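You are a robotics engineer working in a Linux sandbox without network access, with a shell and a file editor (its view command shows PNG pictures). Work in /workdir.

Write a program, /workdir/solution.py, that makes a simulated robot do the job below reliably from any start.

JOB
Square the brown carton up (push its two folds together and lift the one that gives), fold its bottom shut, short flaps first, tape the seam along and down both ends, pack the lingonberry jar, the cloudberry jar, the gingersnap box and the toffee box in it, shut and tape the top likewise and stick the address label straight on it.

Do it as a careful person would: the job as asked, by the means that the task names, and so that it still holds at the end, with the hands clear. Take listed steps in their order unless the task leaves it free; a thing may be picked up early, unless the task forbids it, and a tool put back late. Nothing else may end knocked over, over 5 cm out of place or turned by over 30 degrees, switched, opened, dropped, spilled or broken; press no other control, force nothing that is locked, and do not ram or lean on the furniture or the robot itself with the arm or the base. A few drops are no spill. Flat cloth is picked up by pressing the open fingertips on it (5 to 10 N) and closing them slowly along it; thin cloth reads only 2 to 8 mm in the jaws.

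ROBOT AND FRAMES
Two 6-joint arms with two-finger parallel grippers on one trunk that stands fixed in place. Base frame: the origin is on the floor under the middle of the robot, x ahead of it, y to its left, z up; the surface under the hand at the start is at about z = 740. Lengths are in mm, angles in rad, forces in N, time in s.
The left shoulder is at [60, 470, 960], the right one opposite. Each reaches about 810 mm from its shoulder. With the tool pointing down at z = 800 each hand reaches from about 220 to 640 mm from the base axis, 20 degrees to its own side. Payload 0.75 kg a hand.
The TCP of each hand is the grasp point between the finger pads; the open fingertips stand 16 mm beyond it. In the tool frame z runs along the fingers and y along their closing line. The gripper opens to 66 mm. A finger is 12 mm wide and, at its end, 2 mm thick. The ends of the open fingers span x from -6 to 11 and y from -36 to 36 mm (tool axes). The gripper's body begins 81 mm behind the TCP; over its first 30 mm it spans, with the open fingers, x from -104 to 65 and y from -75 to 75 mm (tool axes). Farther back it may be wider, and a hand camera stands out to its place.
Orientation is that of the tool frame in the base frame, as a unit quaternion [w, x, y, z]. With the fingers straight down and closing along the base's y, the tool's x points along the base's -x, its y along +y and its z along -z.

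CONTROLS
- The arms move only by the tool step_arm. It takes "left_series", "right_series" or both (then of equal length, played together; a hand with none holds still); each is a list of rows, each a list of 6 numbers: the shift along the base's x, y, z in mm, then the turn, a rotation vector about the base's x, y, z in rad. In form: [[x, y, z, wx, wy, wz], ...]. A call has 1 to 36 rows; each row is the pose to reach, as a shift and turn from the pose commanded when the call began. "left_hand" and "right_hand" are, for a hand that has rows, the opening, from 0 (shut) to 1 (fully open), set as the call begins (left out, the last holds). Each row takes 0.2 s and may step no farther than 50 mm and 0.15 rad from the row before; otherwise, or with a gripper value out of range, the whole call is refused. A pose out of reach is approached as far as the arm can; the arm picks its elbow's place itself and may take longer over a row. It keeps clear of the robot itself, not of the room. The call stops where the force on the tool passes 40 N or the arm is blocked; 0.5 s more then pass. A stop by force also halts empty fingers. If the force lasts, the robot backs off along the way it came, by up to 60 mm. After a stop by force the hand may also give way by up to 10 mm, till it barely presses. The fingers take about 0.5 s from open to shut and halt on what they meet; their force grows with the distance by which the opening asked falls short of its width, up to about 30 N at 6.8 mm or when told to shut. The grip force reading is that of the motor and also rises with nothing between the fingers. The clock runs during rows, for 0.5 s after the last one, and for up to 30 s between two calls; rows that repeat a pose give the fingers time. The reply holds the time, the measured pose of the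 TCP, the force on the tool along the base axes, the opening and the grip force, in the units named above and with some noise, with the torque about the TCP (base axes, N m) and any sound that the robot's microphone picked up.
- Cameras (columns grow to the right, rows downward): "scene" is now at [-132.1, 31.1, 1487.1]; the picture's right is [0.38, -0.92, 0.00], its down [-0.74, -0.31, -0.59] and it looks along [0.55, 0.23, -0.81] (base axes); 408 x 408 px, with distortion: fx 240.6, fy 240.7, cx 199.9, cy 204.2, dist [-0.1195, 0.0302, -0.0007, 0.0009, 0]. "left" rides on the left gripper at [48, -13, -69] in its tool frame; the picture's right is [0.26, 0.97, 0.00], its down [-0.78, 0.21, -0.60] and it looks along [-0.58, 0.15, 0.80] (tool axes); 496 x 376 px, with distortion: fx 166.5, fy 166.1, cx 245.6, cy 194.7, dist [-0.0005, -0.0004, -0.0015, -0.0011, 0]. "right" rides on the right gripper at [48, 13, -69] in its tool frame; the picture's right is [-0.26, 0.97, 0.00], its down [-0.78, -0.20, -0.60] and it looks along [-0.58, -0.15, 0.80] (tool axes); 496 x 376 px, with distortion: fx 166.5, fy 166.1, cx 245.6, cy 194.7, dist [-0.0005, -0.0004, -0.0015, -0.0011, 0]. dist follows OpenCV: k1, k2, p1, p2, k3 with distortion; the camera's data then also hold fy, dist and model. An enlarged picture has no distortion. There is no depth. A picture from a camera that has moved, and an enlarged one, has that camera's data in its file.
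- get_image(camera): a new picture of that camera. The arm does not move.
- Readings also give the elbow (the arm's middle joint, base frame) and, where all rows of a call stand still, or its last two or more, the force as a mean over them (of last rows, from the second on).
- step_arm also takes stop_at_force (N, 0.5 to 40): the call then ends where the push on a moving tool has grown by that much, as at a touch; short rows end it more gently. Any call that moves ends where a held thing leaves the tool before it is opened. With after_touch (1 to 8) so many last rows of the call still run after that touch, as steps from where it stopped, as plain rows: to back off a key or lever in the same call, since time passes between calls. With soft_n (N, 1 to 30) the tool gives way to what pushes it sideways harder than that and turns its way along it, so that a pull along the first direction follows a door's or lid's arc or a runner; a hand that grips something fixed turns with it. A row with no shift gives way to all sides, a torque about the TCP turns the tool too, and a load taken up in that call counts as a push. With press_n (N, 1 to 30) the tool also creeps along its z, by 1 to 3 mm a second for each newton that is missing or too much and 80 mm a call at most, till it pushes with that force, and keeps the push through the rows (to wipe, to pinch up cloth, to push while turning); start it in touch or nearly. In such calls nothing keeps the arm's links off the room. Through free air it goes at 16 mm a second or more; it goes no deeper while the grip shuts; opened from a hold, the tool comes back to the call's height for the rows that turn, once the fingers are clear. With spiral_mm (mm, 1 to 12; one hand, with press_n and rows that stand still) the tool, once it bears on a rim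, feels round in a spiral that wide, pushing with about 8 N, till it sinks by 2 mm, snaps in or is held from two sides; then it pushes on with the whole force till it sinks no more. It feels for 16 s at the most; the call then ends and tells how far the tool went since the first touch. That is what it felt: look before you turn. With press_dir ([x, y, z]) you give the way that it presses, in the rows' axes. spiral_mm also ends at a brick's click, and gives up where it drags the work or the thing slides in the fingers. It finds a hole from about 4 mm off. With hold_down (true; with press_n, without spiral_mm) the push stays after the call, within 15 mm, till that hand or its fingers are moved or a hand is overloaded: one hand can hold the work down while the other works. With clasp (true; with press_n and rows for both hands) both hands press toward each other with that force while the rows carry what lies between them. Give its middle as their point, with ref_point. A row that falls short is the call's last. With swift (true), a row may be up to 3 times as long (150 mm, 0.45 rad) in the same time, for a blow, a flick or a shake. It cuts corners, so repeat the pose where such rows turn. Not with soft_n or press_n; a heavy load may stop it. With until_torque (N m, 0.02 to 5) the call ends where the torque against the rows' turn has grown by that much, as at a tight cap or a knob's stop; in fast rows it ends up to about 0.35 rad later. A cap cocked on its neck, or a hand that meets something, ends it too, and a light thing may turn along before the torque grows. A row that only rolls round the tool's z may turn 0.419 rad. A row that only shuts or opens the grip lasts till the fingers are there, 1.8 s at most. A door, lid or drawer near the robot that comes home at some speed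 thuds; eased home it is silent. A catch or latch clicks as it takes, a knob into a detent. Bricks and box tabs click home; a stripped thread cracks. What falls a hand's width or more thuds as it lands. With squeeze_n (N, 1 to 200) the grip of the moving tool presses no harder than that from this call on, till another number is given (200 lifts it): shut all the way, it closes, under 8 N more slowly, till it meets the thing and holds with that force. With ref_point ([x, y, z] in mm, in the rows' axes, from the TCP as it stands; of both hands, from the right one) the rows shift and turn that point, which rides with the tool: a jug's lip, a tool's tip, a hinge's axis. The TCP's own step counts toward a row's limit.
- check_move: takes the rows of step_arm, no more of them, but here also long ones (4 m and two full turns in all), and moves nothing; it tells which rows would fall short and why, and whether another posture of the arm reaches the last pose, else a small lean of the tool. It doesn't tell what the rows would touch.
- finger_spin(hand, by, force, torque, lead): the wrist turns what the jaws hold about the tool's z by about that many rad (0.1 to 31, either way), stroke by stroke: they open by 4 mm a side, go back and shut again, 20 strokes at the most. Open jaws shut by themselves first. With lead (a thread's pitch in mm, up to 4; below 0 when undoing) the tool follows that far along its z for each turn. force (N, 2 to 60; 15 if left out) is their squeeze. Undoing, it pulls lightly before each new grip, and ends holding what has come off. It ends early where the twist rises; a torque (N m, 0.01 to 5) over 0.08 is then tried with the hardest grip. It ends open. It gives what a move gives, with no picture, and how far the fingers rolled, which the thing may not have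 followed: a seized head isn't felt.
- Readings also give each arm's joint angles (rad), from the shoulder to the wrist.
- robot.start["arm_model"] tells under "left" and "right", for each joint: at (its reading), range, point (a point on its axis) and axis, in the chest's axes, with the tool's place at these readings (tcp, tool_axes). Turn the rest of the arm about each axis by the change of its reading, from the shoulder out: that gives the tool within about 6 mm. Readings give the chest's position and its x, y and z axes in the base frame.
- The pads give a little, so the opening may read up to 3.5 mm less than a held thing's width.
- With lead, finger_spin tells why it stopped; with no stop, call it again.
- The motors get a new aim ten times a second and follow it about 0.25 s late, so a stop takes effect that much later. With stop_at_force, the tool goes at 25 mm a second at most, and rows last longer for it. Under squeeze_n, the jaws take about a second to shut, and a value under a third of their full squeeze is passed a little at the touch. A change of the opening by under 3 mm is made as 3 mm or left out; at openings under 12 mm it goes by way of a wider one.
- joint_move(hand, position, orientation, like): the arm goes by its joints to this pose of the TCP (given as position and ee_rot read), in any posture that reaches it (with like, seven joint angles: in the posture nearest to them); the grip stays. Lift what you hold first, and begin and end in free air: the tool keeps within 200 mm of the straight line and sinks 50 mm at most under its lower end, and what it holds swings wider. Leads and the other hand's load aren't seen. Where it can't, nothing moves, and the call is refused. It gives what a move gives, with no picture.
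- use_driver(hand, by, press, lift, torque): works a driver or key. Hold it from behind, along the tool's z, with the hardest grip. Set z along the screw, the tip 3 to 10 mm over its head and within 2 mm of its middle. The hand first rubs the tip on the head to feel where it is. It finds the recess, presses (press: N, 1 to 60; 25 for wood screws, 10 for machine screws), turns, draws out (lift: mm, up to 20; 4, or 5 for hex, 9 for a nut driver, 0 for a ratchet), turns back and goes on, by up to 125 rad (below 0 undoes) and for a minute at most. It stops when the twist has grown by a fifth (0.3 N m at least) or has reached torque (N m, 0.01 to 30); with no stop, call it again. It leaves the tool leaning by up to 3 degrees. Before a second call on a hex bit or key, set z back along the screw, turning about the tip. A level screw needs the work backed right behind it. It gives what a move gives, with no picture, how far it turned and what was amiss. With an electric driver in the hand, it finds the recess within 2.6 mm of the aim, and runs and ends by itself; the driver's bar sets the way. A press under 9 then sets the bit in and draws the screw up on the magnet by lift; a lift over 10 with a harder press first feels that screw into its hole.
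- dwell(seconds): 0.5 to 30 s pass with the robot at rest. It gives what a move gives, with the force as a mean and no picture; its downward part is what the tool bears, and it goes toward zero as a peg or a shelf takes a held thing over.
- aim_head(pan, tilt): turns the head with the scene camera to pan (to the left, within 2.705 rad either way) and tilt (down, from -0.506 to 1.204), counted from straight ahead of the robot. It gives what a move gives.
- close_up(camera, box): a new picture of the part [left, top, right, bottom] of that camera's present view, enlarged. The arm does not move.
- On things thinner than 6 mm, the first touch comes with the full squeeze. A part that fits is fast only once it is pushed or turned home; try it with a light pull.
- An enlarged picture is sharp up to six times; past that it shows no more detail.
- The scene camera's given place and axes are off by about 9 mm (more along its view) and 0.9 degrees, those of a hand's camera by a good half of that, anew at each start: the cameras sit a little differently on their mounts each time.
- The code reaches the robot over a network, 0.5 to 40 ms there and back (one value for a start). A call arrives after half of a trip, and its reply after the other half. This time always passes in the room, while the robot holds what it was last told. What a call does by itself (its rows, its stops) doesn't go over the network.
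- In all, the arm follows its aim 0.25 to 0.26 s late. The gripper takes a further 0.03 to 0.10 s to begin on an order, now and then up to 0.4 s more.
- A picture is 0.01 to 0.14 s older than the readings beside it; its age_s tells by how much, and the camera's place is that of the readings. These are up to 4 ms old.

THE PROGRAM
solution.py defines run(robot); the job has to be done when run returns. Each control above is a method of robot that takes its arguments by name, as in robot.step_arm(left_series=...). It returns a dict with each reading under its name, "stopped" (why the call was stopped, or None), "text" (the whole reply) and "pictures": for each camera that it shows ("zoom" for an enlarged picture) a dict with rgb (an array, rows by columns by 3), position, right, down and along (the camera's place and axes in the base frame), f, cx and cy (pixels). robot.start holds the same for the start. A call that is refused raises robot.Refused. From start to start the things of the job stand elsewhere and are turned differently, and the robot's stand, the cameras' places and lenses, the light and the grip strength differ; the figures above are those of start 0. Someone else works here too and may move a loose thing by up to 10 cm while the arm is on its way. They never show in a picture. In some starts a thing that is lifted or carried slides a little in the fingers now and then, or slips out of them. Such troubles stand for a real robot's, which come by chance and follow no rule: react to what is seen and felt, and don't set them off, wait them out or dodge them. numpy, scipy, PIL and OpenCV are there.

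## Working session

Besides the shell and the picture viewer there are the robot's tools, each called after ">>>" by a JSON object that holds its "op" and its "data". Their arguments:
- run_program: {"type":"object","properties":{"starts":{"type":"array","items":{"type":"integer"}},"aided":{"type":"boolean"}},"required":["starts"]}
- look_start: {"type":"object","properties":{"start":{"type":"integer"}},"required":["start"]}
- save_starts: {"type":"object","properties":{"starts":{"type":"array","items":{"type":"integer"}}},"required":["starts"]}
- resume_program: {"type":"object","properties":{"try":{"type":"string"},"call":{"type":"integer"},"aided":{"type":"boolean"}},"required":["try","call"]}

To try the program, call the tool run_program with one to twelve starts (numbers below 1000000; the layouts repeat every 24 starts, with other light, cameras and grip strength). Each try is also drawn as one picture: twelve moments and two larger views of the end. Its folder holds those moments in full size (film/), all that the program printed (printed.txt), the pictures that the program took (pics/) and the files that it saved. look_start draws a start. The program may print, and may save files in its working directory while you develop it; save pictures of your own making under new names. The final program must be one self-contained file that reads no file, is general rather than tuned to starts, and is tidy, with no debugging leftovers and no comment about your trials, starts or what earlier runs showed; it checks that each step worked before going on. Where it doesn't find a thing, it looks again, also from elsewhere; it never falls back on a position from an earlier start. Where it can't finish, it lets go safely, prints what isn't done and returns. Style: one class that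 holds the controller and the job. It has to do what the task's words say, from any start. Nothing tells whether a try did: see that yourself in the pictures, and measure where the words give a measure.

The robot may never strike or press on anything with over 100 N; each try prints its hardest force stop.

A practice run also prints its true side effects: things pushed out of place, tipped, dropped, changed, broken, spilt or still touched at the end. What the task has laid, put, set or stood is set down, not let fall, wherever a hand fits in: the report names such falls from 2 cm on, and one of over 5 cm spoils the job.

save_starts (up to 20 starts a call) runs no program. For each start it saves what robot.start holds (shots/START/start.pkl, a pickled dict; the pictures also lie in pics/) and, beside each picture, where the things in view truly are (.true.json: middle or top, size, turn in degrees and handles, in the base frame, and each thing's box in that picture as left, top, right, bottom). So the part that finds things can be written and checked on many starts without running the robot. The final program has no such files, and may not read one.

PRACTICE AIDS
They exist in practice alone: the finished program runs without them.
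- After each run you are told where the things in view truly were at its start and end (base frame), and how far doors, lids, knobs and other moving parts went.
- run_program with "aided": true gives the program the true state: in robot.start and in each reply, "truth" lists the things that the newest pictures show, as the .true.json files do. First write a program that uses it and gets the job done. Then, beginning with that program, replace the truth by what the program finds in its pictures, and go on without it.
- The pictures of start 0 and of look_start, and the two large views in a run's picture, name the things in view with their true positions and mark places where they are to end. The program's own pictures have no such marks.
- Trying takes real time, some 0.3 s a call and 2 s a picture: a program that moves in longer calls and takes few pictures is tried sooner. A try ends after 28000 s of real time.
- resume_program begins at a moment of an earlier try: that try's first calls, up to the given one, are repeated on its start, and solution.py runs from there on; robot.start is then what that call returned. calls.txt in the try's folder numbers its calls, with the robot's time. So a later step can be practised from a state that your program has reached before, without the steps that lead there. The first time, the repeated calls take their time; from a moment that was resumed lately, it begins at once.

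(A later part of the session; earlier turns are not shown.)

```bash
cd /workdir/dev; sed -n 290,561p c5_job.py
```

```text
        self.set_grasp(grasp)
        self.travel(starts, pace=0.6)
        self.see_grasp()
        path = dict(self.gun_ways(self.places['gun'], self.grasp))[key]['right'][::-1]
        self.follow({'right': path[1:2]}, stride=10)
        self.set_grasp(None)
        self.set_thing('gun', self.places['gun'])
        self.follow({'right': path[2:-1]}, stride=8, swing=0.06)
        self.grip({'right': 45}, 4)
        self.follow({'right': path[-1:]}, stride=12)
        self.park('right')
        self.see('gun')

    def roller(self):
        """The roller's middle in the carton's floor frame, as the arm's readings have it."""
        return relative(self.carton['floor'], within(within(self.pose('right'), self.grasp), (ROLLER, np.eye(3))))[0]

    def guide(self, *stations, **options):
        """Take the roller through stations (way, lean, off), and note how far it strays from the seam."""
        self.work([{'right': self.at_seam(self.grasp, self.carton['top'], *s, self.steer, self.tilt)} for s in stations], **options)
        self.steer = np.clip(self.steer - 0.8 * self.roller()[1], -16, 16)
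        if self.width('right') < HANDLE - 8:
            raise Failed('the tape gun has slipped out')

    def stick(self, way, lean, most=20):
        """Press the roller on till the tape is heard to take, or till it lags by `most`; gives the depth of the push."""
        self.guide((way, lean, 8), stride=10, rest=1)
        middle, normal = outline(self.carton['top'], way)
        for off in np.arange(-3, -46, -3):
            self.guide((way, lean, off), stride=3, rest=1)
            if 'rip' in self.heard() or (self.roller() - middle) @ normal - off > most:
                return off
        raise Failed('the tape does not take')

    def roll_on(self, off, *stations):
        """Roll the tape on through stations (way, lean), pressing deeper wherever it isn't heard to run."""
        for station in stations:
            self.guide((*station, off), stride=6)
            for _ in range(3):
                if 'rip' in self.heard():
                    break
                off -= 4
                self.guide((*station, off), stride=3, rest=1)
        return off

    def hold_down(self, hold, clear):
        top = self.carton['top']
        self.travel({'left': self.posture('left', within(self.carton['floor'], self.on_top(top, clear + 20, *hold)))}, {'left': 66})
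        self.work([{'left': self.on_top(top, z, *hold)} for z in (clear, -5)], stride=9)
        self.bear({'left': -13 * UP})

    def let_go(self):
        self.bear({'left': None})
        self.rise(['left'], 40, 9)
        self.set_carton(self.with_flaps(90, *range(4)))
        self.park('left')

    def tape(self):
        """One strip: up the right end, along the seam and down the left end, while the left hand holds the carton."""
        before, top, shut = self.carton, self.carton['top'], self.with_flaps(90, *range(4))
        self.take_gun()
        self.see_grasp()
        (lean, hold), _, starts = self.pick('tape the right end', self.first_end_ways(shut, self.grasp), {'left': 66, 'right': HANDLE},
                                            carton_boxes(shut), bends=TAPING)
        self.travel({'right': starts['right']}, pace=0.6)
        self.confirm_carton()
        self.hold_down(hold, 45)
        self.see_grasp(True)
        self.steer = self.tilt = 0.0
        off = self.stick(FIRST, lean)
        self.guide((FIRST - 12, lean, off - 2), (FIRST - 14, lean, 8), (112, lean, 14), stride=6)
        self.stick(130, lean)
        self.guide((128, lean, 12), (110, 0.7 * lean, 16), (92, -10, 16), stride=8)
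        off = self.roll_on(self.stick(92, -10) - 9, (68, -5), (44, 0), (20, 0))
        self.let_go()
        self.roll_on(off, (-3, 5), (-26, 10), (-49, 10), (-72, 10), (-95, 10))
        _, lean, self.tilt, hold = self.last_end_way(self.carton, self.grasp, self.obstacles('carton'))
        self.steer = 0.0
        self.guide((-95, 15, 11), (-111, 35, 12), (-125, lean, 12), (-134, lean, 12), stride=7)
        self.hold_down(hold, 10)
        self.see_grasp()
        self.roll_on(self.stick(-134, lean, 11) - 4, (-151, lean), (LAST, lean))
        self.guide((LAST, lean, 16), stride=5)
        self.let_go()
        self.work([{'right': self.cutting(self.grasp, top)}], stride=10)
        self.put_gun_back()
        self.see_carton(before)
        if self.is_taped():
            self.taped.add(top)

    # ------------------------------------------------------------------ packing

    def take_item(self, hand, name, dips):
        room, dip, paths, tracks = self.item_room(hand, name, self.things[name], dips)
        if room < -8:
            raise Failed(f'there is no room to take the {name}')
        self.begin({hand: tracks[hand][0]}, min(66, SIZES[name][1] + 16))
        on = self.come_down(hand, name, paths[hand][1])
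        above = raised(on, 75)
        self.grip({hand: 0}, 6, squeeze_n=200 if 'jar' in name else 9)
        if not self.has_item(hand, name):
            raise Failed(f'the hand has not got the {name}')
        self.opening[hand] = SIZES[name][1]
        del self.world[name]
        self.load[hand] = name, self.things[name], [above, on]
        self.held[hand] = placed(relative(self.item_grasp(name, dip), (np.zeros(3), np.eye(3))), [block(-SIZES[name] / 2, SIZES[name] / 2)])
        self.follow({hand: [above]}, stride=10)

    def has_item(self, hand, name):
        return -(12 if 'jar' in name else 6) < self.width(hand) - SIZES[name][1] < 4

    def set_item(self, hand, name, frame, path):
        self.travel({hand: inverse(hand, *path[0], 1)[0]}, pace=0.8)
        if not self.has_item(hand, name):
            raise Failed(f'the {name} has slipped out')
        self.follow({hand: path[1:-1] + [raised(path[-1], 12)]}, stride=12)
        self.settle(hand)
        self.follow({hand: path[-1:]}, stride=4)
        self.grip({hand: SIZES[name][1] + 10}, 4, squeeze_n=200)
        self.held[hand], self.load[hand] = [], None
        self.follow({hand: path[-2::-1]}, stride=10)
        self.set_thing(name, (frame[0], rz(yaw_of(frame))))
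        self.note_set(hand, name)
        self.park(hand)

    def pack(self):
        """Put the next item in, or pass it on to where the right hand can take it."""
        name = ITEMS[len(self.packed)]
        self.see(name)
        room, (dip, frame), paths, _ = self.packing_way(name)
        if self.item_room('right', name, self.things[name], [dip])[0] < 5 - 5 * (self.tries['pack', name] > 1):
            _, place, dips = self.passing_place(name, dip)
            if place is None:
                raise Failed(f'there is no room to pass the {name} on')
            _, dip, paths, _ = self.item_room('left', name, place, dips)
            self.take_item('left', name, [dip])
            self.set_item('left', name, place, paths['left'])
        else:
            self.take_item('right', name, [dip])
            self.set_item('right', name, frame, paths['right'])
            self.packed.append(name)
        self.see_carton()
        if len(self.packed) == len(ITEMS):
            self.world = {k: v for k, v in self.world.items() if k not in ITEMS}

    # ---------------------------------------------------------------- labelling

    def label(self):
        self.see('label')
        key, paths, starts = self.pick('take the label', self.peel_ways(self.things['label']), 20,
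                                       self.world['label'] + self.world['carton'], ('label',))
        path = paths['left']
        self.begin(starts, 20)
        self.confirm('label')
        self.follow({'left': path[1:2]})
        self.settle('left')
        self.follow({'left': path[2:3]}, stride=6)
        self.grip({'left': 0}, 5)
        self.follow({'left': path[3:]}, stride=6)
        self.lay_label(key)
        self.labelled = self.find_label()

    def lay_label(self, key):
        """The label's free end is laid on first, and held by the right hand while the left one lets go."""
        def on(x, z=0.0):
            return {'right': raised(self.on_label(x, y, skew, dip), z)}

        y, free, slope = LABEL_PLACE, LABEL[1] - LABEL_PINCH, 33 - key[1]
        skew, dip = self.pick('wipe the label', self.wipe_ways(y), 44, carton_boxes(self.carton))[0]
        self.travel({'left': self.posture('left', within(self.carton['floor'], self.over_top(key, y, 95, 0, 20)))}, pace=0.6)
        self.settle('left')
        for angles in ((38, 32), (26, 20), (14, 8, 2)):
            self.work([{'left': self.over_top(key, y, free * sin(a), np.interp(a, (5, 30), (slope, 0)), free * (1 - cos(a)) - 2)} for a in angles], stride=5)
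        self.travel({'right': self.posture('right', within(self.carton['floor'], on(30, 40)['right']))}, {'right': 44})
        self.work([on(30, 2), on(30, -7)], stride=6)
        self.grip({'left': 13})
        self.work([{'left': self.over_top(key, y, height, slope, x)} for height, x in ((3, -28), (12, -60), (50, -70))], stride=5)
        self.work([on(30, 12)])
        self.park('left')
        for x in range(48, -49, -16):
            self.work([on(x, 10), on(x, -2)], stride=6)
            self.bear({'right': -6 * UP})
            self.push.clear()
            self.work([on(x, 10)], stride=6)
        self.work([on(-48, 22), on(50, 22)], grips={'right': 6})
        self.work([on(50, -4), on(-52, -4), on(-52, 30)], stride=6)
        self.leave_carton(self.carton)

    # ------------------------------------------------------------------ the job

    def init_job(self):
        self.carton, self.places, self.load = None, {}, dict.fromkeys(HANDS)
        self.taped, self.packed, self.labelled = set(), [], False
        self.steer = self.tilt = 0.0
        self.tries = collections.Counter()

    def astray(self, place, step):
        """Whether the carton is too far from a place; the more often it was taken there, the less exact it has to be."""
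        off, tries = relative(self.carton['floor'], place['floor']), self.tries[step, self.carton['top']]
        return tries < 4 and (np.linalg.norm(off[0]) > 14 + 7 * tries or abs(yaw_of(off)) > 5 + 2 * tries)

    def next_step(self):
        """What the carton, as it was last seen, needs next."""
        top, lean, flaps = (self.carton[k] for k in ('top', 'lean', 'upper'))
        if top is None:
            if lean < FLAT and self.astray(self.squaring()[0], 'drag'):
                return self.drag
            return self.square_up if lean < 74 else self.stand_up
        if top in self.taped:
            return self.roll_over if top == BOTTOM_UP else self.label
        if not self.packed and np.abs(flaps).max() < 25 and self.astray(self.workplace(), 'stand_up'):
            return self.stand_up
        if top == UPRIGHT and len(self.packed) < len(ITEMS):
            return self.splay if max(flaps[::2]) > -35 and not self.packed else self.pack
        if min(flaps[::2]) > 25:
            return self.tape
        return self.fold_short_flaps if min(flaps[1::2]) < 62 else self.fold_long_flaps

    def let_everything_go(self):
        """After a mishap: put down what the hands carry, take them off the carton and bring them aside."""
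        self.push.clear()
        if self.grasp is not None and self.width('right') < HANDLE - 8:
            self.set_grasp(None)
        for hand in HANDS:
            if self.load[hand] and not self.has_item(hand, self.load[hand][0]):
                self.held[hand], self.load[hand] = [], None
            if not self.held[hand]:
                self.grip({hand: np.clip(self.width(hand) + 16, 30, 66)}, squeeze_n=200)
        for hand in HANDS:
            with contextlib.suppress(Failed):
                self.rise([hand], 30)
                self.rise([hand], 50)
        self.park(*[h for h in HANDS if not self.held[h]])
        if self.grasp is not None:
            self.put_gun_back()
        for hand in HANDS:
            if self.load[hand]:
                self.set_item(hand, *self.load[hand])

    def do_job(self):
        mishaps = 0
        while not self.labelled:
            try:
                step = self.next_step()
                key = step.__name__, ITEMS[len(self.packed)] if step == self.pack else self.carton['top']
                self.tries[key] += 1
                if self.tries[key] > 6:
                    break
                step()
            except Failed as mishap:
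                print(f'Mishap: {mishap}.')
                mishaps += 1
                self.let_everything_go()
                if mishaps > 10:
                    break
                self.take_stock()

    def undone(self):
        steps = {'square the carton up': self.taped or (self.carton and self.carton['lean'] > 74), 'shut and tape the bottom': BOTTOM_UP in self.taped,
                 **{f'pack the {name}': name in self.packed for name in ITEMS},
                 'shut and tape the top': UPRIGHT in self.taped, 'stick the label on': self.labelled}
        return [step for step, done in steps.items() if not done]

    def run(self):
        try:
            self.get_ready()
            self.do_job()
        except Failed as mishap:
            print(f'Giving up: {mishap}.')
        with contextlib.suppress(Failed):
            self.park(*HANDS)
        print('Not done: ' + ', '.join(self.undone()) + '.' if self.undone() else 'The carton is packed, taped and labelled.')
```

```bash
cd /workdir/dev; cat c8_look.py; cat dev.py; cat mock.py mk.py
```

```text
def leaning(carton):
    """What may have become of a carton that was to be squared up."""
    return [changed(carton, lean=lean) for lean in (2, 20, 35, 50, 65, 88)]


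def open_flaps(carton):
    """The upper flaps whose angles can be seen."""
    if carton['top'] is None or min(carton['upper']) > 75:
        return ()
    return (0, 2) if carton['upper'][0] > 30 else (0, 2, 1, 3)


class Checks:
    PINCH = GUN_PINCH[0], rx(90)        # the gun can slide and swivel in this plane between the jaws
    GUN_EDGES = np.concatenate([circle(40, 8.5, 24.5, 55, 60), circle(40, 8.5, 26, 37.5, 60), polyline((-153, -26, 15), (-153, -10, 15), step=2),
                                *[polyline((-45, y, 13), (-149, y, 13), step=9) for y in (-29, -7)]])

    # ------------------------------------------------------ looking and checking

    def look(self, point, width):
        return self.prepared(self.corrected('scene', self.zoom(point, width)))

    def look_by(self, hand):
        return self.prepared(self.corrected(hand, self.picture(hand)), hand)

    def views_from_above(self, point):
        """Pictures from the hands: over a point, and then over the rest of the table."""
        spots = sorted(itertools.product((430,), range(-600, 601, 240)), key=lambda s: abs(s[1] - point[1]))
        for x, y in [(np.clip(point[0], 300, 560), point[1]), *spots]:
            hand = 'left' if y > 0 else 'right'
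            with contextlib.suppress(Failed):
                pose = vec(x, y, TABLE + 260), tool(bearing(vec(x, y, 0) - shoulder_of(hand)), 80)
                self.begin({hand: self.posture(hand, pose)}, 66)
                yield self.look_by(hand)

    def set_carton(self, carton):
        self.carton = carton
        self.world['carton'] = carton_boxes(carton)

    def set_grasp(self, grasp):
        self.grasp = grasp
        self.held['right'] = [] if grasp is None else placed(grasp, GUN)

    def see_carton(self, *others):
        """Find the carton, which is about as it is thought to be, or else as in one of the other guesses."""
        guesses, screens = [self.carton, *others], self.screens()
        for width, reach, swing in ((450, 40, 12), (800, 170, 40), (1300, 400, 90)):
            view, found = self.look(guesses[0]['frame'][0], width), []
            for guess in guesses:
                found.append(self.fit_carton(view, guess, reach, swing, open_flaps(guess), screens))
                if found[-1][0] > 0.5:
                    break
            score, carton = max(found, key=lambda f: f[0])
            if width > 450 or np.linalg.norm(carton['frame'][0] - guesses[0]['frame'][0]) > 70:
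                score, carton = self.fit_carton(self.look(carton['frame'][0], 450), carton, 15, 5, open_flaps(carton), screens)
            self.note_carton(width, score, carton, found)
            if score > 0.37:
                return self.set_carton(changed(carton, lean=max(carton['lean'], 1.5)))
        raise Failed('the carton is not to be seen')

    def carton_fit(self, view, carton, reach, swing):
        """The score and floor frame of the carton, as far as the arms let it be seen; None if they hide it."""
        edges = carton_edges(carton)
        edges = edges[~hidden(view['position'], edges[:, :3], self.screens() + sheets(carton))]
        if len(edges) < 50:
            return None
        return self.align([(view, (moved(relative(carton['floor'], (np.zeros(3), np.eye(3))), edges), {}))], carton['floor'], reach, swing)

    def confirm_carton(self):
        """With the hands near the carton, check that it still is where it was seen."""
        view = self.look(self.carton['frame'][0], 520)
        found = self.carton_fit(view, self.carton, 6, 2)
        self.note_confirm(view, found)
        if found and found[0] < 0.3 and self.carton_fit(view, self.carton, 110, 25)[0] > found[0] + 0.1:
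            raise Failed('the carton has been moved')

    def has_opened(self):
        view = self.look(self.carton['frame'][0], 450)
        scores = [(self.carton_fit(view, changed(self.carton, lean=lean), (50, 15), 10) or (0,))[0] for lean in (30, 35, 40)]
        self.note_opened(view, scores)
        return max(scores) > 0.41

    def seek(self, view, name, frame, reach):
        """The score and frame of a thing near a frame; a jar isn't sought where the other one stands."""
        if 'jar' in name:
            twin = self.things[ITEMS[5 - ITEMS.index(name)]][0]
            lid = project(view, circle(*twin[:2], twin[2] + 33, 25)[:, :3]).clip(-2000, 2000).astype(np.int32)
            view = {**view, 'layers': {}, **{k: cv2.fillConvexPoly(view[k].copy(), lid, (0, 0, 0)) for k in ('colours', 'edges')}}
        return self.align([(view, marks_of(name))], frame, reach, 0 if 'jar' in name else min(90, 6 + reach / 3))

    def see(self, name):
        """Look for a thing where it was, then farther round, and then with the hands."""
        def views():
            for width, reach in ((260, 15), (600, 150), (1400, 600)):
                yield self.look(old[0], width + 2 * size), reach
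            for view in self.views_from_above(old[0]):
                yield view, 220
            self.park(*HANDS)

        old = self.things[name]
        size = np.abs(marks_of(name)[0][:, :2]).max()
        for view, reach in views():
            middle = old[0] if reach != 220 else on_level(view, (view['cx'], view['cy']), old[0][2])[0]
            score, frame = self.seek(view, name, (middle, old[1]), reach)
            if name in ITEMS:
                level = TABLE + 8 * (gaps(vec(*frame[0][:2], TABLE + 4)[None, None], self.world.get('board', []))[0] < 0)
                frame = on_level(view, project(view, frame[0]), level + SIZES[name][2] / 2)[0], frame[1]
            if reach > 15:
                score, frame = self.seek(view if reach == 220 else self.look(frame[0], 260 + 2 * size), name, frame, 12)
            self.note_thing(name, 'see%d' % reach, view, score, frame)
            if score > 0.45:
                return self.set_thing(name, frame)
        raise Failed(f'the {name} is not to be seen')

    def confirm(self, name, hand=None, shift=0.0):
        """With a hand near a thing, check that it still is where it was seen; gives the small shift that is left."""
        old = self.things[name]
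        view = self.look_by(hand) if hand else self.look(old[0], 400)
        score, frame = self.seek(view, name, old, 10)
        self.note_thing(name, 'confirm', view, score, frame)
        if score > 0.4:
            return frame[0] - old[0]
        if hand:
            self.confirm(name)
        elif self.seek(view, name, old, 120)[0] > max(0.4, score + 0.1):
            raise Failed(f'the {name} has been moved')
        return shift

    def see_grasp(self, from_head=False):
        """See how the tape gun lies in the hand."""
        if self.width('right') < HANDLE - 8:
            raise Failed('the tape gun has slipped out')
        gun, back = within(self.pose('right'), self.grasp), relative(self.PINCH, (np.zeros(3), np.eye(3)))
        view, edges = self.look_by('right'), moved(back, self.GUN_EDGES)
        points = moved(gun, self.GUN_EDGES)[:, :3]
        shown = (project(view, points).min(axis=1) > 5) & ((points - view['position']) @ view['along'] > 10)
        sights = [(view, (edges[shown], {}))] + ([(self.look(gun[0], 400), (edges, {}))] if from_head else [])
        for swing in (20, 50):
            score, frame = self.align(sights, within(gun, self.PINCH), (16, 10), swing)
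            self.note_grasp(score, relative(self.pose('right'), within(frame, back)), view)
            if score > 0.38:
                return self.set_grasp(relative(self.pose('right'), within(frame, back)))
        return None

    def is_taped(self):
        """Whether the flaps are shut, and the tape lies along the seam and down the left end."""
        top, view = self.carton['top'], self.look(self.carton['frame'][0], 380)
        self.note_tape(view)
        return min(self.carton['upper']) > 75

    def find_label(self):
        view = self.look(self.carton['frame'][0], 380)
        marks = rectangle(-57, -38, 57, 38, 0, 8), {'white': rectangle(-53, -34, 53, 34, 0, 20)}
        score, frame = self.align([(view, marks)], within(self.carton['floor'], (vec(0, LABEL_PLACE, UPRIGHT), np.eye(3))), 45, 30)
        self.note_label(view, score, frame)
        return score > 0.45

    def take_stock(self):
        """After a mishap: see where everything is now, and plan anew round what has moved."""
        before = {**self.things, 'carton': self.carton['floor']}
        flat = self.carton['top'] is None and not self.taped
        self.see_carton(*(leaning(self.carton) if flat else [self.with_flaps(a, 0, 2) for a in (0, 48)] + [self.with_flaps(90, *range(4))]))
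        for name in ('gun', 'label', *ITEMS[len(self.packed):]):
            with contextlib.suppress(Failed):
                self.see(name)
        for name, frame in {**self.things, 'carton': self.carton['floor']}.items():
            if np.linalg.norm(frame[0] - before[name][0]) > 15:
                self.places = {k: v for k, v in self.places.items() if k == 'gun' or (k != 'flat' and name == 'carton')}
import pickle, time, json, os
np.set_printoptions(precision=1, suppress=True, linewidth=170)
TRACE=[]
class Dev:
    n=0
    def call(self,name,**k):
        self.n+=1
        try: r=super().call(name,**k)
        except self.robot.Refused as e: print('REFUSED',name,str(e)[:200]); raise
        if not hasattr(self,'truth'): self.truth={}
        self.take_truth(r)
        if 'left_position' in r: TRACE.append(dict(n=self.n,name=name,t=r['time_s'],stop=r['stopped'],heard=self.heard(),floor=(self.carton or {}).get('floor'),**{h:dict(q=self.joints(h),aim=self.aim[h].copy(),read=self.read_joints(h),slack=self.slack[h].copy(),trim=self.trim[h].copy(),err=self.joint_error[h].copy(),moved=h+'_series' in k,F=np.array(r[h+'_ft_force']),T=np.array(r[h+'_wrist_torque']),w=r[h+'_gripper_width']) for h in HANDS}))
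        if r.get('stopped'): print('STOP',self.n,r['stopped'][:90])
        for l in r['text'].split('\n'):
            if not l.startswith(('time_s','left_','right_','chest','head pan','left joints','right joints','picture','truth','taken','stops so far','stopped in')) and 'heard: rip' not in l and 'times; it has' not in l and l.strip() and name!='check_move' and not self.mock(): print('  >>',self.n,l[:200])
        return r
    def take_truth(self,r):
        if r.get('truth'):
            self.fresh=set()
            for t in r['truth']:
                if getattr(self,'gauge',None):
                    a,d=self.gauge; t=dict(t); f=lambda p:[round(float(v),1) for v in rz(a)@vec(*p)+d]
                    if 'centre' in t: t['centre']=f(t['centre'])
                    if 'yaw' in t: t['yaw']=round(t['yaw']+a,1)
                    if t.get('handles'): t['handles']=[f(h) for h in t['handles']]
                k=t['name'].replace('brown carton ','').replace('brown ',''); self.truth[k]=t; self.fresh.add(k)
    def free_way(self,hand,goal,*a):
        t=time.time(); w=super().free_way(hand,goal,*a)
        if getattr(self,'verbose',0) or time.time()-t>3: print('   way',hand,'%.1fs'%(time.time()-t),*[np.degrees(q).round().astype(int) for q in [self.aim[hand]]+w])
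        return w
    def show(self,*hs,tag=''):
        for h in hs:
            p,R=self.pose(h)
            print(self.n,tag,h[0],'p',p,'lag',self.lag(h),'rot',np.degrees(turn_of(self.aimed(h)[1]@R.T)),'F',np.round(self.reading[h+'_ft_force']),'w',self.width(h),self.reading[h+'_gripper_force'])
    def dump(self,name):
        pickle.dump({k:v for k,v in self.__dict__.items() if k not in('robot','reading','heard','ties','log','last','choose') and not callable(v)},open(name+'.pkl','wb'))
LEAF={0:(175,116,318,117),1:(241,96,385,83),2:(185,92,325,71),3:(218,71,362,50),4:(215,94,357,80),5:(216,85,357,86),6:(218,64,358,80),7:(234,104,378,84),8:(233,55,372,90),9:(215,87,357,89),10:(210,107,348,81),11:(184,105,322,122),12:(172,100,307,128),13:(255,103,395,77),14:(176,52,318,75),15:(217,113,355,96),16:(253,88,394,98),17:(215,107,355,103),18:(162,81,302,63),19:(166,85,306,104),20:(230,78,370,80),21:(250,52,395,53),22:(235,82,376,101),23:(172,65,312,78)}
class Truth:
    """perception stand-ins"""
    def note(s,name,score,frame):
        k={'label':'address label','gun':'blue tape gun','board':'preserve board'}.get(name,name); t=s.truth.get(k)
        if 'jar' in k and t: t=min([s.truth[j] for j in ITEMS[2:]],key=lambda t:np.linalg.norm(frame[0]-t['centre']))
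        if s.joint_error['left'].any() and score<0.55 and name!='board': print('  ',name[:8],'%.2f'%score,*([(frame[0]-t['centre'])[:2],'' if 'jar' in k else round(wrap(yaw_of(frame)-t['yaw'],180),1)] if t else [frame[0][:2]]),end='\n' if name==ITEMS[3] else ';')
    def set_gauge(s):
        P=[(s.things[n][0][:2],vec(*s.truth[k]['centre'][:2])) for n,k in (('carton','carton'),('label','address label'),('gun','blue tape gun'),('toffee box',)*2,('gingersnap box',)*2) if n in s.things and k in s.truth]
        A,Bq=map(np.array,zip(*P)); f=lambda x:(Bq@rz(x[0])[:2,:2].T+x[1:]-A).ravel()
        x=least_squares(f,np.zeros(3),loss='cauchy').x; s.gauge=(x[0],vec(*x[1:],0))
    def mock(s): return type(s.robot).__name__=='Mock'
    def true_world(s,i):
        T=s.truth; fr=lambda t:(vec(*t['centre']),rz(t['yaw']))
        s.set_thing('board',fr(T['preserve board'])); s.things['label']=fr(T['address label'])
        s.things.update({k:fr(T[k]) for k in ITEMS})
        for k in ITEMS: s.world[k]=item_boxes(k,s.things[k])
        if 'address label' in T: s.world['label']=placed(fr(T['address label']),[block((-60,-35,-75),(60,85,0)),block((-38,-57,-2),(38,0,0))])
        s.things['gun']=fr(T['blue tape gun']); s.world['gun']=placed(s.things['gun'],GUN)
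        u=LEAF[i]; p,q=vec(900-3*u[1],700-3*u[0],TABLE),vec(900-3*u[3],700-3*u[2],TABLE)
        s.world['leaflet']=placed(((p+q)/2,rz(bearing(q-p))@rx(-15)),[block((-215,0,0),(215,20,280))])
    def true_carton(s):
        T=s.truth; c=T['carton']; yaw=c['yaw']; x,y,z=c['centre']
        t=[T[k]['now'] for k in('right wall','left wall') if k in s.fresh] or [T.get('left wall',{'now':88})['now']]; t=t[0]
        now=lambda k,e:T.get('%s %s flap'%(k,e),{'now':0})['now']
        if c['tilt']<45: return lying_carton(x,y,yaw,t)
        if c['tilt']>135:
            o=vec(x,y,0)+rz(yaw)@vec(70*cos(t),0,0); k=lying_carton(*(o-rz(yaw)@vec(70*cos(t),0,0))[:2],yaw,t,True); k['upper']=vec(*[now(a,'top') for a in('back','right','front','left')]); return k
        up=1 if z>830 else -1; o=vec(x,y,0)+rz(yaw)@vec(70*cos(t),up*71.75,0)
        if up>0: return standing_carton(o[0],o[1],yaw,BOTTOM_UP,[now(a,'bottom') for a in('front','right','back','left')],t)
        return standing_carton(o[0],o[1],yaw,UPRIGHT,[now(a,'top') for a in('back','right','front','left')],180-t)
    def record(s,tag,view,**more):
        if s.mock(): return
        view={k:v for k,v in view.items() if k not in('colours','edges','layers')}
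        cv2.imwrite('s%03d_%s.png'%(s.n,tag),view['rgb'][...,::-1])
        pickle.dump(dict(tag=tag,view=view,**more,things=dict(s.things),held=dict(s.held),wood=s.wood,truth={k:dict(v) for k,v in s.truth.items()},fresh=set(s.fresh),prior=s.carton,q={h:s.joints(h) for h in HANDS},open={h:s.width(h) for h in HANDS},grasp=s.grasp,world=dict(s.world)),open('d%03d_%s.pkl'%(s.n,tag),'wb'))
    def off(s,c):
        if 'carton' not in s.fresh: return ''
        t=s.true_carton(); r=relative(t['floor'],c['floor'])
        return ' err %s %.0f tilt %d lean %.0f %s'%(r[0][:2].round(),yaw_of(r),s.truth['carton']['tilt'],t['lean'],t['upper'].round())
    def look(s,point,width):
        s.last=super().look(point,width); return s.last
    def note_carton(s,width,score,c,found):
        s.record('carton',s.last)
        print(s.n,'%.0fs carton'%s.reading['time_s'],width,'%.2f'%score,c['floor'][0][:2].round(),round(yaw_of(c['floor'])),'lean %.0f'%c['lean'],c['upper'].round(),'|'+s.off(c))
    def note_confirm(s,view,found):
        s.record('confirm',view)
        if not found or found[0]<0.42: print(s.n,'  confirm',found and '%.2f'%found[0],s.off(s.carton))
    def note_opened(s,view,scores):
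        s.record('up',view); print(s.n,'  opened',np.round(scores,2).tolist(),s.off(s.carton))
    def note_thing(s,name,tag,view,score,frame):
        s.record('thing',view,name=name,how=tag); k={'label':'address label','gun':'blue tape gun'}.get(name,name); t=s.truth.get(k) if k in s.fresh else None
        if 'jar' in k and t: t=min([s.truth[j] for j in ITEMS[2:] if j in s.truth],key=lambda t:np.linalg.norm(frame[0]-t['centre']))
        print(s.n,'  ',tag,name[:6],'%.2f'%score,frame[0][:2].round(),*([(frame[0]-t['centre']).round(),'' if 'jar' in k else round(wrap(yaw_of(frame)-t['yaw'],180)),'tilt',t['tilt']] if t else []))
    def note_set(s,hand,name):
        if s.mock(): return
        s.record('set',s.look_by(hand),name=name,hand=hand); t=s.truth.get(name)
        if 'jar' in name and t: t=min([s.truth[j] for j in ITEMS[2:] if j in s.truth],key=lambda t:np.linalg.norm(s.things[name][0]-t['centre']))
        if t: print(s.n,'   set',name[:6],hand,relative(s.carton['floor'],(vec(*t['centre']),np.eye(3)))[0].round(),round(t['yaw']-yaw_of(s.carton['floor'])),'tilt',t['tilt'])
    def true_grasp(s):
        g=s.truth.get('blue tape gun')
        if not g or not g.get('handles') or 'blue tape gun' not in s.fresh: return None
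        C=vec(*g['centre']); d=unit(vec(*g['handles'][0])-C); p,R=s.pose('right'); y=R@GUN_GRASP[1][:,1]
        z=unit(np.cross(-d,y)); G=np.column_stack([-d,np.cross(z,-d),z])@rz(-math.degrees(math.atan2(18,94)))
        return relative((p,R),(C,G))
    def note_grasp(s,score,g,view):
        t=s.true_grasp(); s.record('grasp2',view,true=t); rl=lambda g:g[0]+g[1]@ROLLER
        print(s.n,'  grasp %.2f'%score,'turn %.0f'%np.degrees(turn_of(g[1]@GUN_GRASP[1].T))[1],'err',t and (rl(g)-rl(t)).round(),'w',s.width('right'))
    def guide(s,*st,**k):
        super().guide(*st,**k)
        if not s.mock() and s.truth and SWIVEL and (st[-1][0] in(20,-95,LAST) or st[-1][0]==-134 and st[-1][2]<-5):
            keep=s.reading; heard=s.heard(); v=s.look_by('right'); t=s.true_grasp(); s.record('rc',v); s.reading=keep
            if t: print(s.n,'     at',np.round(st[-1]),heard[7:],'w',s.width('right'),'turn %.0f'%np.degrees(turn_of(t[1]@GUN_GRASP[1].T))[1],relative(s.carton['floor'],within(within(s.pose('right'),t),(ROLLER,np.eye(3))))[0].round(),'tilt',s.tilt)
    def note_tape(s,view): s.record('tape',view)
    def note_label(s,view,score,frame):
        s.record('label',view); t=s.truth.get('address label'); r=relative(s.carton['floor'],frame)
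        print(s.n,'  label %.2f'%score,r[0].round(),round(yaw_of(r)),t and (relative(s.carton['floor'],(vec(*t['centre']),np.eye(3)))[0].round(),round(t['yaw']-yaw_of(s.carton['floor'])),t['tilt']))
    def pick(s,what,ways,grips,touch=(),without=(),**options):
        choose=s.choose; got=[]
        def spy(*a,**k): got.append(choose(*a,**k)); return got[-1]
        s.choose=spy
        try: return super().pick(what,ways,grips,touch,without,**options)
        finally:
            del s.choose
            if got and got[-1][0]<9: print('   pick',what,'%.0f'%got[-1][0],str(got[-1][1])[:70])
    def next_step(s):
        t=time.process_time(); f=super().next_step(); s.dump('at%03d'%s.n)
        print('== %d %s %.0fs cpu %.0f'%(s.n,f.__name__,s.reading['time_s'],time.process_time()),*(['plan %.0f'%(time.process_time()-t)] if time.process_time()-t>5 else []))
        if (f.__name__,s.carton['top'])==UNTIL or f.__name__==UNTIL: raise KeyError('until')
        return f
    def let_everything_go(s):
        if not s.mock(): s.record('mishap',s.look(s.carton['frame'][0],600))
        s.mishaps=getattr(s,'mishaps',0)+1
        if s.mishaps>MISHAPS: raise KeyError('mishaps')
        return super().let_everything_go()
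    def get_ready(s):
        if STATE: return
        if s.mock():
            s.overview=s.picture('scene'); s.true_world(layout_of(s)); s.set_carton(s.true_carton()); return
        super().get_ready()
        if s.truth: s.set_gauge()
class Mocked:
    def __getattribute__(s,name):
        if name in MOCKED and type(object.__getattribute__(s,'robot')).__name__=='Mock': return lambda *a:MOCKED[name]
        return object.__getattribute__(s,name)
    def width(s,hand):
        return HANDLE if s.mock() and hand=='right' and s.opening[hand] in(0,HANDLE) else super().width(hand)
MOCKED=dict(see_carton=None,confirm_carton=None,has_opened=True,see=None,confirm=np.zeros(3),see_grasp=None,is_taped=True,find_label=True,has_item=True,take_stock=None)
UNTIL=None; MISHAPS=2; SWIVEL=False
LAYC= {0: [434.0, 280.0], 1: [506.0, 215.0], 2: [508.0, 156.0], 3: [518.0, 107.0], 4: [507.0, 249.0], 5: [534.0, 130.0], 6: [517.0, 141.0], 7: [467.0, 62.0], 8: [518.0, 76.0], 9: [484.0, 130.0], 10: [458.0, 92.0], 11: [427.0, 140.0], 12: [446.0, 340.0], 13: [504.0, 106.0], 14: [529.0, 271.0], 15: [519.0, 170.0], 16: [474.0, 16.0], 17: [446.0, 111.0], 18: [515.0, 246.0], 19: [467.0, 262.0], 20: [537.0, 179.0], 21: [592.0, 36.0], 22: [520.0, 124.0], 23: [497.0, 199.0]}
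def layout_of(b): return min(LAYC,key=lambda i:np.hypot(*(vec(*LAYC[i])-b.truth['address label']['centre'][:2])))
def quiet(f):
    def run(robot):
        import contextlib,traceback,sys
        if type(robot).__name__=='Mock': return f(robot)
        out=sys.stdout
        with open('log.txt','w',buffering=1) as o, contextlib.redirect_stdout(o):
            try: f(robot); print('END')
            except Exception as e:
                tb=traceback.extract_tb(e.__traceback__); print('EXC',repr(e),[(t.name,t.lineno) for t in tb][-5:])
        pickle.dump(TRACE,open('trace.pkl','wb'))
        print(''.join(open('log.txt').readlines()[-1:]))
    return run
#!/usr/bin/env python3
"""kinematic dry run of ../solution.py: mock.py START [state.pkl]"""
import sys,pickle,json,runpy,os,io,contextlib,traceback
import numpy as np
from c0_geom import *
class Refused(Exception): pass
class Mock:
    Refused=Refused
    def __init__(s,i,st):
        s.start=pickle.load(open(f'/workdir/shots/{i}/start.pkl','rb')); th={}
        for c in('scene','left','right'):
            for t in json.load(open(f'/workdir/shots/{i}/pics/000_{c}.true.json'))['things']: th[t['name']]=t
        import glob
        for f in glob.glob(f'/workdir/runs/*_start{96+i}/survey.pkl')[:1]: th.update({t['name']:t for t in pickle.load(open(f,'rb'))['truth'].values()})
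        if 'blue tape gun' not in th and i==8: th['blue tape gun']={'name':'blue tape gun','centre':[427,-540,769],'yaw':-9,'tilt':0,'foot_top_z':[0,0],'handles':[]}
        if st and st.get('truth'): th.update({t['name']:t for t in st['truth'].values()})
        s.start['truth']=list(th.values()); s.r=dict(s.start); s.pics=s.start['pictures']; s.t=0
        s.q={h:np.delete(np.array(s.r[h+'_joint angles']),2) for h in HANDS}
        if st and 'sent' in st:
            s.q=dict(st['sent']); s.start=s.rep()
    def rep(s):
        r=dict(s.r); r['time_s']=s.t; r['text']='heard: rip'
        for h in HANDS: r[h+'_joint angles']=list(np.insert(s.q[h],2,0)); r[h+'_position']=list(forward(h,s.q[h])[0])
        for h in HANDS: r[h+'_ft_force']=[0,0,min(20,5*max(0,766-forward(h,s.q[h])[0][2]))]
        return r
    def step_arm(s,**k):
        n=0
        for h in HANDS:
            if h+'_hand' in k: s.r[h+'_gripper_width']=66*k[h+'_hand']
            if h+'_series' not in k: continue
            p,R=forward(h,s.q[h]); n=len(k[h+'_series']); last=np.zeros(3),np.eye(3)
            for row in k[h+'_series']:
                T=turn(row[3:]); assert np.linalg.norm(row[:3]-last[0])<=50 and np.linalg.norm(turn_of(T@last[1].T))<=.15,'row too long'
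                last=np.array(row[:3]),T
                q=min([inverse(h,p+row[:3],T@R,bd)[0] for bd in(1,-1)],key=lambda q:np.abs(q-s.q[h]).sum())
                if (q<JOINT_RANGE[:,0]).any() or (q>JOINT_RANGE[:,1]).any() or np.linalg.norm(forward(h,q)[0]-p-row[:3])>1: q=None
                if q is None: print('MOCK unreachable',h,p+row[:3],file=sys.stderr)
                else: s.q[h]=q
        s.t+=.2*n+.5
        return s.rep()
    def joint_move(s,hand,position,orientation,like): s.q[hand]=np.delete(np.array(like),2); s.t+=2; return s.rep()
    def get_image(s,camera): return {**s.rep(),'pictures':s.pics}
    def close_up(s,camera,box): return {'text':'','stopped':None,'pictures':{'zoom':s.pics[camera]}}
    def aim_head(s,pan,tilt): return s.rep()
    def dwell(s,seconds): s.t+=seconds; return s.rep()
D='/tmp/mock/'+sys.argv[1]; os.makedirs(D,exist_ok=True)
g=runpy.run_path(os.environ.get('SOL','/workdir/solution.py')); os.chdir(D)
m=Mock(int(sys.argv[1]),pickle.load(open(g['STATE'],'rb')) if g.get('STATE') else None)
o=io.StringIO()
for k in('SAG','RUB','RUB_LOADED','GIVE'): setattr(g['B'],k,np.zeros(6))
try:
    with contextlib.redirect_stdout(o): g['run'](m)
    print(o.getvalue()[-6500:] if len(sys.argv)>2 else '','mock ok, %.0f s'%m.t)
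except Exception: print(o.getvalue()[-600:]); traceback.print_exc(limit=-5)
#!/usr/bin/env python3
"""mk.py exp.py [state.pkl]: builds ../solution.py for an experiment"""
import sys,glob,base64,zlib,re,py_compile
src=''.join(open(f).read() for f in sorted(glob.glob('/workdir/dev/c[0-9]*.py')))
classes=[c for c in re.findall(r'^class (\w+):',src,re.M)]
src+='\n'+open('/workdir/dev/dev.py').read()
src+='\nclass B(Mocked,Truth,Dev,%s):\n    def __init__(self,robot):\n        self.truth={}; self.fresh=set(); self.robot=robot; self.init_motion(robot); self.init_job()\n        if STATE:\n            st=pickle.load(open(STATE,"rb")); st.pop("heard",0); st["push"]={h:v for h,v in st.get("push",{}).items() if np.ndim(v)}; self.__dict__.update(st)\n            if "aim" not in st: [(self.restart(h),self.resync(h)) for h in HANDS]\n        self.take_truth(robot.start)\n'%','.join(classes[::-1])
src+='import base64,zlib\nSTATE=%r\n'%(__import__('os').path.abspath(sys.argv[2]) if len(sys.argv)>2 else None)
src+=open(sys.argv[1]).read()+'\nrun=quiet(run)\n'
open('/workdir/solution.py','w').write(src); py_compile.compile('/workdir/solution.py',doraise=True)
```

```bash
cd /workdir/dev; ls ../runs | tail -8; cat tt.py lq.sh f1.py; for s in 98 105 110; do d=$(ls -d ../runs/*start$s | tail -1); echo $d; grep -n "^==" $d/log.txt | tr '\n' ';' | cut -c1-1500; echo; done
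```

```text
087_start110
087_start98
088_start98
089_start110
090_start101
090_start105
090_start110
090_start98
"""tt.py START from to [last]: the roller along the tape"""
import sys,glob,pickle
from wt import *
d=sorted(glob.glob('/workdir/runs/*_start%s*'%sys.argv[1]))[-1]
fs=sorted(glob.glob(d+'/d*_grasp2.pkl')); G=[pickle.load(open(f,'rb')) for f in fs]; N=[int(f.split('/')[-1][1:4]) for f in fs]
for e in pickle.load(open(d+'/trace.pkl','rb')):
    if int(sys.argv[2])<=e['n']<=int(sys.argv[3]) and e['name']=='step_arm' and e['right']['moved'] and e['floor']:
        g=[x['true'] for x,n in zip(G,N) if n<=e['n'] and x['true']]; g=g[-1] if g else GUN_GRASP
        a=e['right']; loc=lambda q:relative(e['floor'],within(within(forward('right',q),g),(ROLLER,np.eye(3))))
        r,m=loc(a['q']),loc(a['aim'])
        if len(sys.argv)>4 and not(-145<r[0][0]<-80 and abs(r[0][1])<20 and r[0][2]<200 and 18<a['w']<30): continue
        print(e['n'],r[0].round().astype(int),'push',(r[0]-m[0]).round().astype(int),'lean %.0f'%math.degrees(math.atan2(r[1][0,0],-r[1][2,0])),a['w'],(e['floor'][1].T@a['F']).round().astype(int),e.get('heard','')[7:],e['stop'] and 'STOP' or '')
#!/bin/bash
# lq.sh START [N]: the log without what went well
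d=$(ls -d /workdir/runs/*_start$1 | tail -1); python3 - $d/log.txt <<'PY' | tail -${2:-40} | cut -c1-${W:-170}
import sys,re
for l in open(sys.argv[1]):
    l=l.rstrip()
    m=re.search(r'(carton 450|see15 \w+|confirm \w+|grasp) (0\.\d\d)',l)
    if m and float(m[2])>0.45 and 'tilt 9' not in l.replace('tilt 90','') and not re.search(r'turn -?[12]\d',l): continue
    if re.search(r'^ties|^missing \[\]|dwell|REFUSED joint|heard: snap|^END|opened|set \w+ left.*tilt 0',l): continue
    if l.startswith('=='): print(l.split()[2][:9]+'@'+l.split()[1],end=' '); continue
    print(l)
PY
def run(robot):
    B(robot).run()
../runs/090_start98
3:== 42 drag 60s cpu 42 plan 20;5:== 55 square_up 108s cpu 42;9:== 93 stand_up 166s cpu 43;12:== 107 stand_up 198s cpu 47;14:== 117 fold_short_flaps 218s cpu 48;16:== 127 fold_long_flaps 244s cpu 50;18:== 142 tape 280s cpu 51;44:== 233 tape 429s cpu 55;72:== 327 tape 580s cpu 59;99:== 420 tape 731s cpu 63;123:== 510 roll_over 897s cpu 66;125:== 537 stand_up 945s cpu 68;128:== 551 splay 975s cpu 70;130:== 559 pack 999s cpu 71;136:== 577 pack 1028s cpu 73;142:== 594 pack 1066s cpu 75;

../runs/090_start105
3:== 42 drag 61s cpu 43 plan 21;5:== 55 drag 108s cpu 44;7:== 69 square_up 132s cpu 44;11:== 107 stand_up 190s cpu 45;13:== 123 fold_short_flaps 224s cpu 48;15:== 133 fold_long_flaps 251s cpu 50;17:== 148 tape 287s cpu 51;

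../runs/090_start110
3:== 42 drag 62s cpu 27;5:== 56 square_up 91s cpu 28;8:== 96 stand_up 150s cpu 29;10:== 117 stand_up 185s cpu 34;12:== 133 fold_short_flaps 218s cpu 35;14:== 143 fold_long_flaps 244s cpu 37;16:== 158 tape 281s cpu 38;42:== 250 tape 432s cpu 42;61:== 330 roll_over 593s cpu 46;63:== 353 stand_up 636s cpu 48;67:== 371 stand_up 669s cpu 50;70:== 384 stand_up 696s cpu 52;73:== 397 stand_up 724s cpu 53;76:== 410 stand_up 751s cpu 55;
```

```bash
cd /workdir/dev; sed -n 16,61p ../runs/090_start110/log.txt | cut -c1-150; python3 tt.py 110 172 215
```

```text
== 158 tape 281s cpu 38
159    see15 gun 0.82 [ 394. -421.] [-9.  2.  0.] 0 tilt 0
162    confirm gun 0.43 [ 394. -422.] [-10.   1.   0.] 0 tilt 0
164    confirm gun 0.32 [ 394. -423.] [-9. -0.  0.] 0 tilt 0
165    confirm gun 0.59 [ 395. -420.] [-9.  2.  0.] 0 tilt 0
170   grasp 0.59 turn -1 err [-6. -2.  0.] w 21.9
179   grasp 0.53 turn -1 err [-1.  1. -1.] w 21.9
197      at [ 20   0 -18]  w 21.9 turn 1 [ 20.  -6. 186.] tilt 0.0
199      at [ 20   0 -22]  w 21.9 turn 2 [ 19.  -7. 185.] tilt 0.0
201      at [ 20   0 -26]  w 21.9 turn 2 [ 20.  -6. 185.] tilt 0.0
203      at [ 20   0 -30]  w 21.9 turn 2 [ 20.  -6. 185.] tilt 0.0
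STOP 218 stopped in row 3 (right hand): the force on the tool passed its limit at 40 N (the reading
  >> 220 heard: snap
STOP 222 stopped in row 3 (right hand): the force on the tool passed its limit at 40 N (the reading
STOP 223 stopped in row 4 (right hand): the force on the tool passed its limit at 40 N (the reading
Mishap: the right hand is held up.
231   grasp 0.70 turn 10 err [-3.  3. -1.] w 21.9
236   grasp 0.53 turn 10 err [-8. -0.  1.] w 21.9
243    see15 gun 0.83 [ 388. -415.] [-8.  1.  0.] 0 tilt 0
244 432s carton 450 0.64 [ 358. -119.] -46 lean 88 [90. 90. 90. 90.] | err [-3. -1.] -1 tilt 90 lean 88 [91. 93. 90. 96.]
245    see15 gun 0.83 [ 388. -415.] [-8.  1.  0.] 0 tilt 0
246    see15 label 0.81 [532. 266.] [ 0. -1.  0.] 0 tilt 0
247    see15 ginger 0.75 [319. 288.] [-1. -1.  0.] 0 tilt 0
248    see15 toffee 0.84 [324. 178.] [-0. -0.  0.] 0 tilt 0
249    see15 lingon 0.91 [406. 291.] [ 0. -1.  0.]  tilt 0
250    see15 cloudb 0.86 [410. 181.] [-1. -1.  0.]  tilt 0
== 250 tape 432s cpu 42
251    see15 gun 0.83 [ 388. -415.] [-8.  1.  0.] 0 tilt 0
254    confirm gun 0.44 [ 388. -417.] [-9.  0.  0.] 0 tilt 0
256    confirm gun 0.34 [ 388. -417.] [-9. -0.  0.] 0 tilt 0
257    confirm gun 0.66 [ 388. -415.] [-8.  1.  0.] 0 tilt 0
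262   grasp 0.59 turn -1 err [-6. -2.  1.] w 21.9
REFUSED joint_move it found no way there; nothing moved
272   grasp 0.57 turn -6 err [ 2. -1. -4.] w 21.9
289      at [ 20   0 -18] rip w 21.9 turn -6 [ 19.  -0. 186.] tilt 0.0
298      at [-95  10 -18] rip w 21.9 turn -4 [-91.  -8. 185.] tilt 0.0
304   grasp 0.71 turn -4 err [-4. -2. -1.] w 21.9
309      at [-168.   78.   -7.] rip w 22.0 turn -2 [-118.   -8.  122.] tilt 0
311      at [-168.   78.   16.]  w 22.0 turn -2 [-131.   -9.  122.] tilt 0
  >> 315 heard: snap
316   grasp 0.59 turn -2 err [-3. -9.  4.] w 22.0
   pick put the tape gun back 6 (6, 6)
321   grasp 0.61 turn -5 err [-8. -1. -1.] w 21.9
328    see15 gun 0.82 [ 388. -418.] [-9.  2.  0.] 0 tilt 0
329 593s carton 450 0.62 [ 359. -115.] -46 lean 88 [90. 90. 90. 90.] | err [-3. -1.] -1 tilt 90 lean 88 [90. 92. 90. 94.]
== 330 roll_over 593s cpu 46
173 [133   1 139] push [0 2 3] lean -65 21.9 [2 2 1]  
180 [122   1 135] push [0 0 0] lean -65 21.9 [  8   7 -13]  
181 [114   0 135] push [ 3 -1  1] lean -65 21.9 [ 10   7 -14]  
182 [114   2 136] push [7 1 1] lean -64 21.9 [ 10   6 -15]  
183 [113   3 136] push [9 2 1] lean -64 21.9 [ 12   5 -13] rip 
184 [120   1 188] push [ 0  1 -1] lean -65 21.9 [  6   6 -13]  
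185 [123   0 165] push [1 0 3] lean -65 21.9 [-7 -7  1]  
186 [113   1 163] push [3 0 0] lean -65 21.9 [ 10   7 -13]  
187 [113   2 163] push [5 1 0] lean -65 21.9 [ 12   7 -13]  
188 [113   2 162] push [ 8  2 -1] lean -64 21.9 [ 13   7 -13] rip 
189 [ 91   2 202] push [-2  3  0] lean -11 21.9 [ 7 11 -7]  
190 [ 90   2 196] push [-3  4  3] lean -10 21.9 [0 1 2]  
191 [ 90   1 188] push [-2  3  5] lean -10 21.9 [-1  1  3]  
192 [ 89   2 187] push [-4  4  7] lean -11 21.9 [0 1 6]  
193 [ 90   2 187] push [-3  5 10] lean -11 21.9 [-1  1  6] rip 
194 [ 65   6 186] push [-3 10 18] lean -6 21.9 [5 9 2] rip 
195 [ 44   2 186] push [-1 10 18] lean -1 21.9 [ 3 10  4] rip, rip 
196 [ 22   1 186] push [ 1 10 19] lean -1 21.9 [ 3 10  2]  
198 [ 21   2 185] push [ 0 10 22] lean -1 21.9 [ 0 -2 11]  
200 [ 20   4 185] push [-1 13 25] lean -1 21.9 [ 3  1 15]  
202 [ 20   5 186] push [-1 17 30] lean -1 21.9 [ 2  3 18]  
207 [ -1  -2 185] push [ 1 13 30] lean 4 21.9 [ 1 -2  3]  
208 [ -2   4 185] push [ 0 17 33] lean 5 21.9 [  2 -10  14]  
209 [ -3   5 185] push [-1 20 38] lean 4 21.9 [ 0  5 21]  
210 [ -2   6 185] push [ 0 21 41] lean 4 21.9 [ 1 -1 26]  
211 [-20   7 185] push [ 5 22 41] lean 11 21.9 [ 7 -9 19]  
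212 [-21   7 185] push [ 4 22 45] lean 11 21.9 [ 3  3 27]  
213 [-21   8 185] push [ 4 23 49] lean 11 21.9 [ 3 -1 30]  
214 [-21   9 185] push [ 4 24 53] lean 11 21.9 [ 3 -2 31]  
215 [-42  10 185] push [ 6 25 53] lean 11 21.9 [ 10 -12  27]  
```

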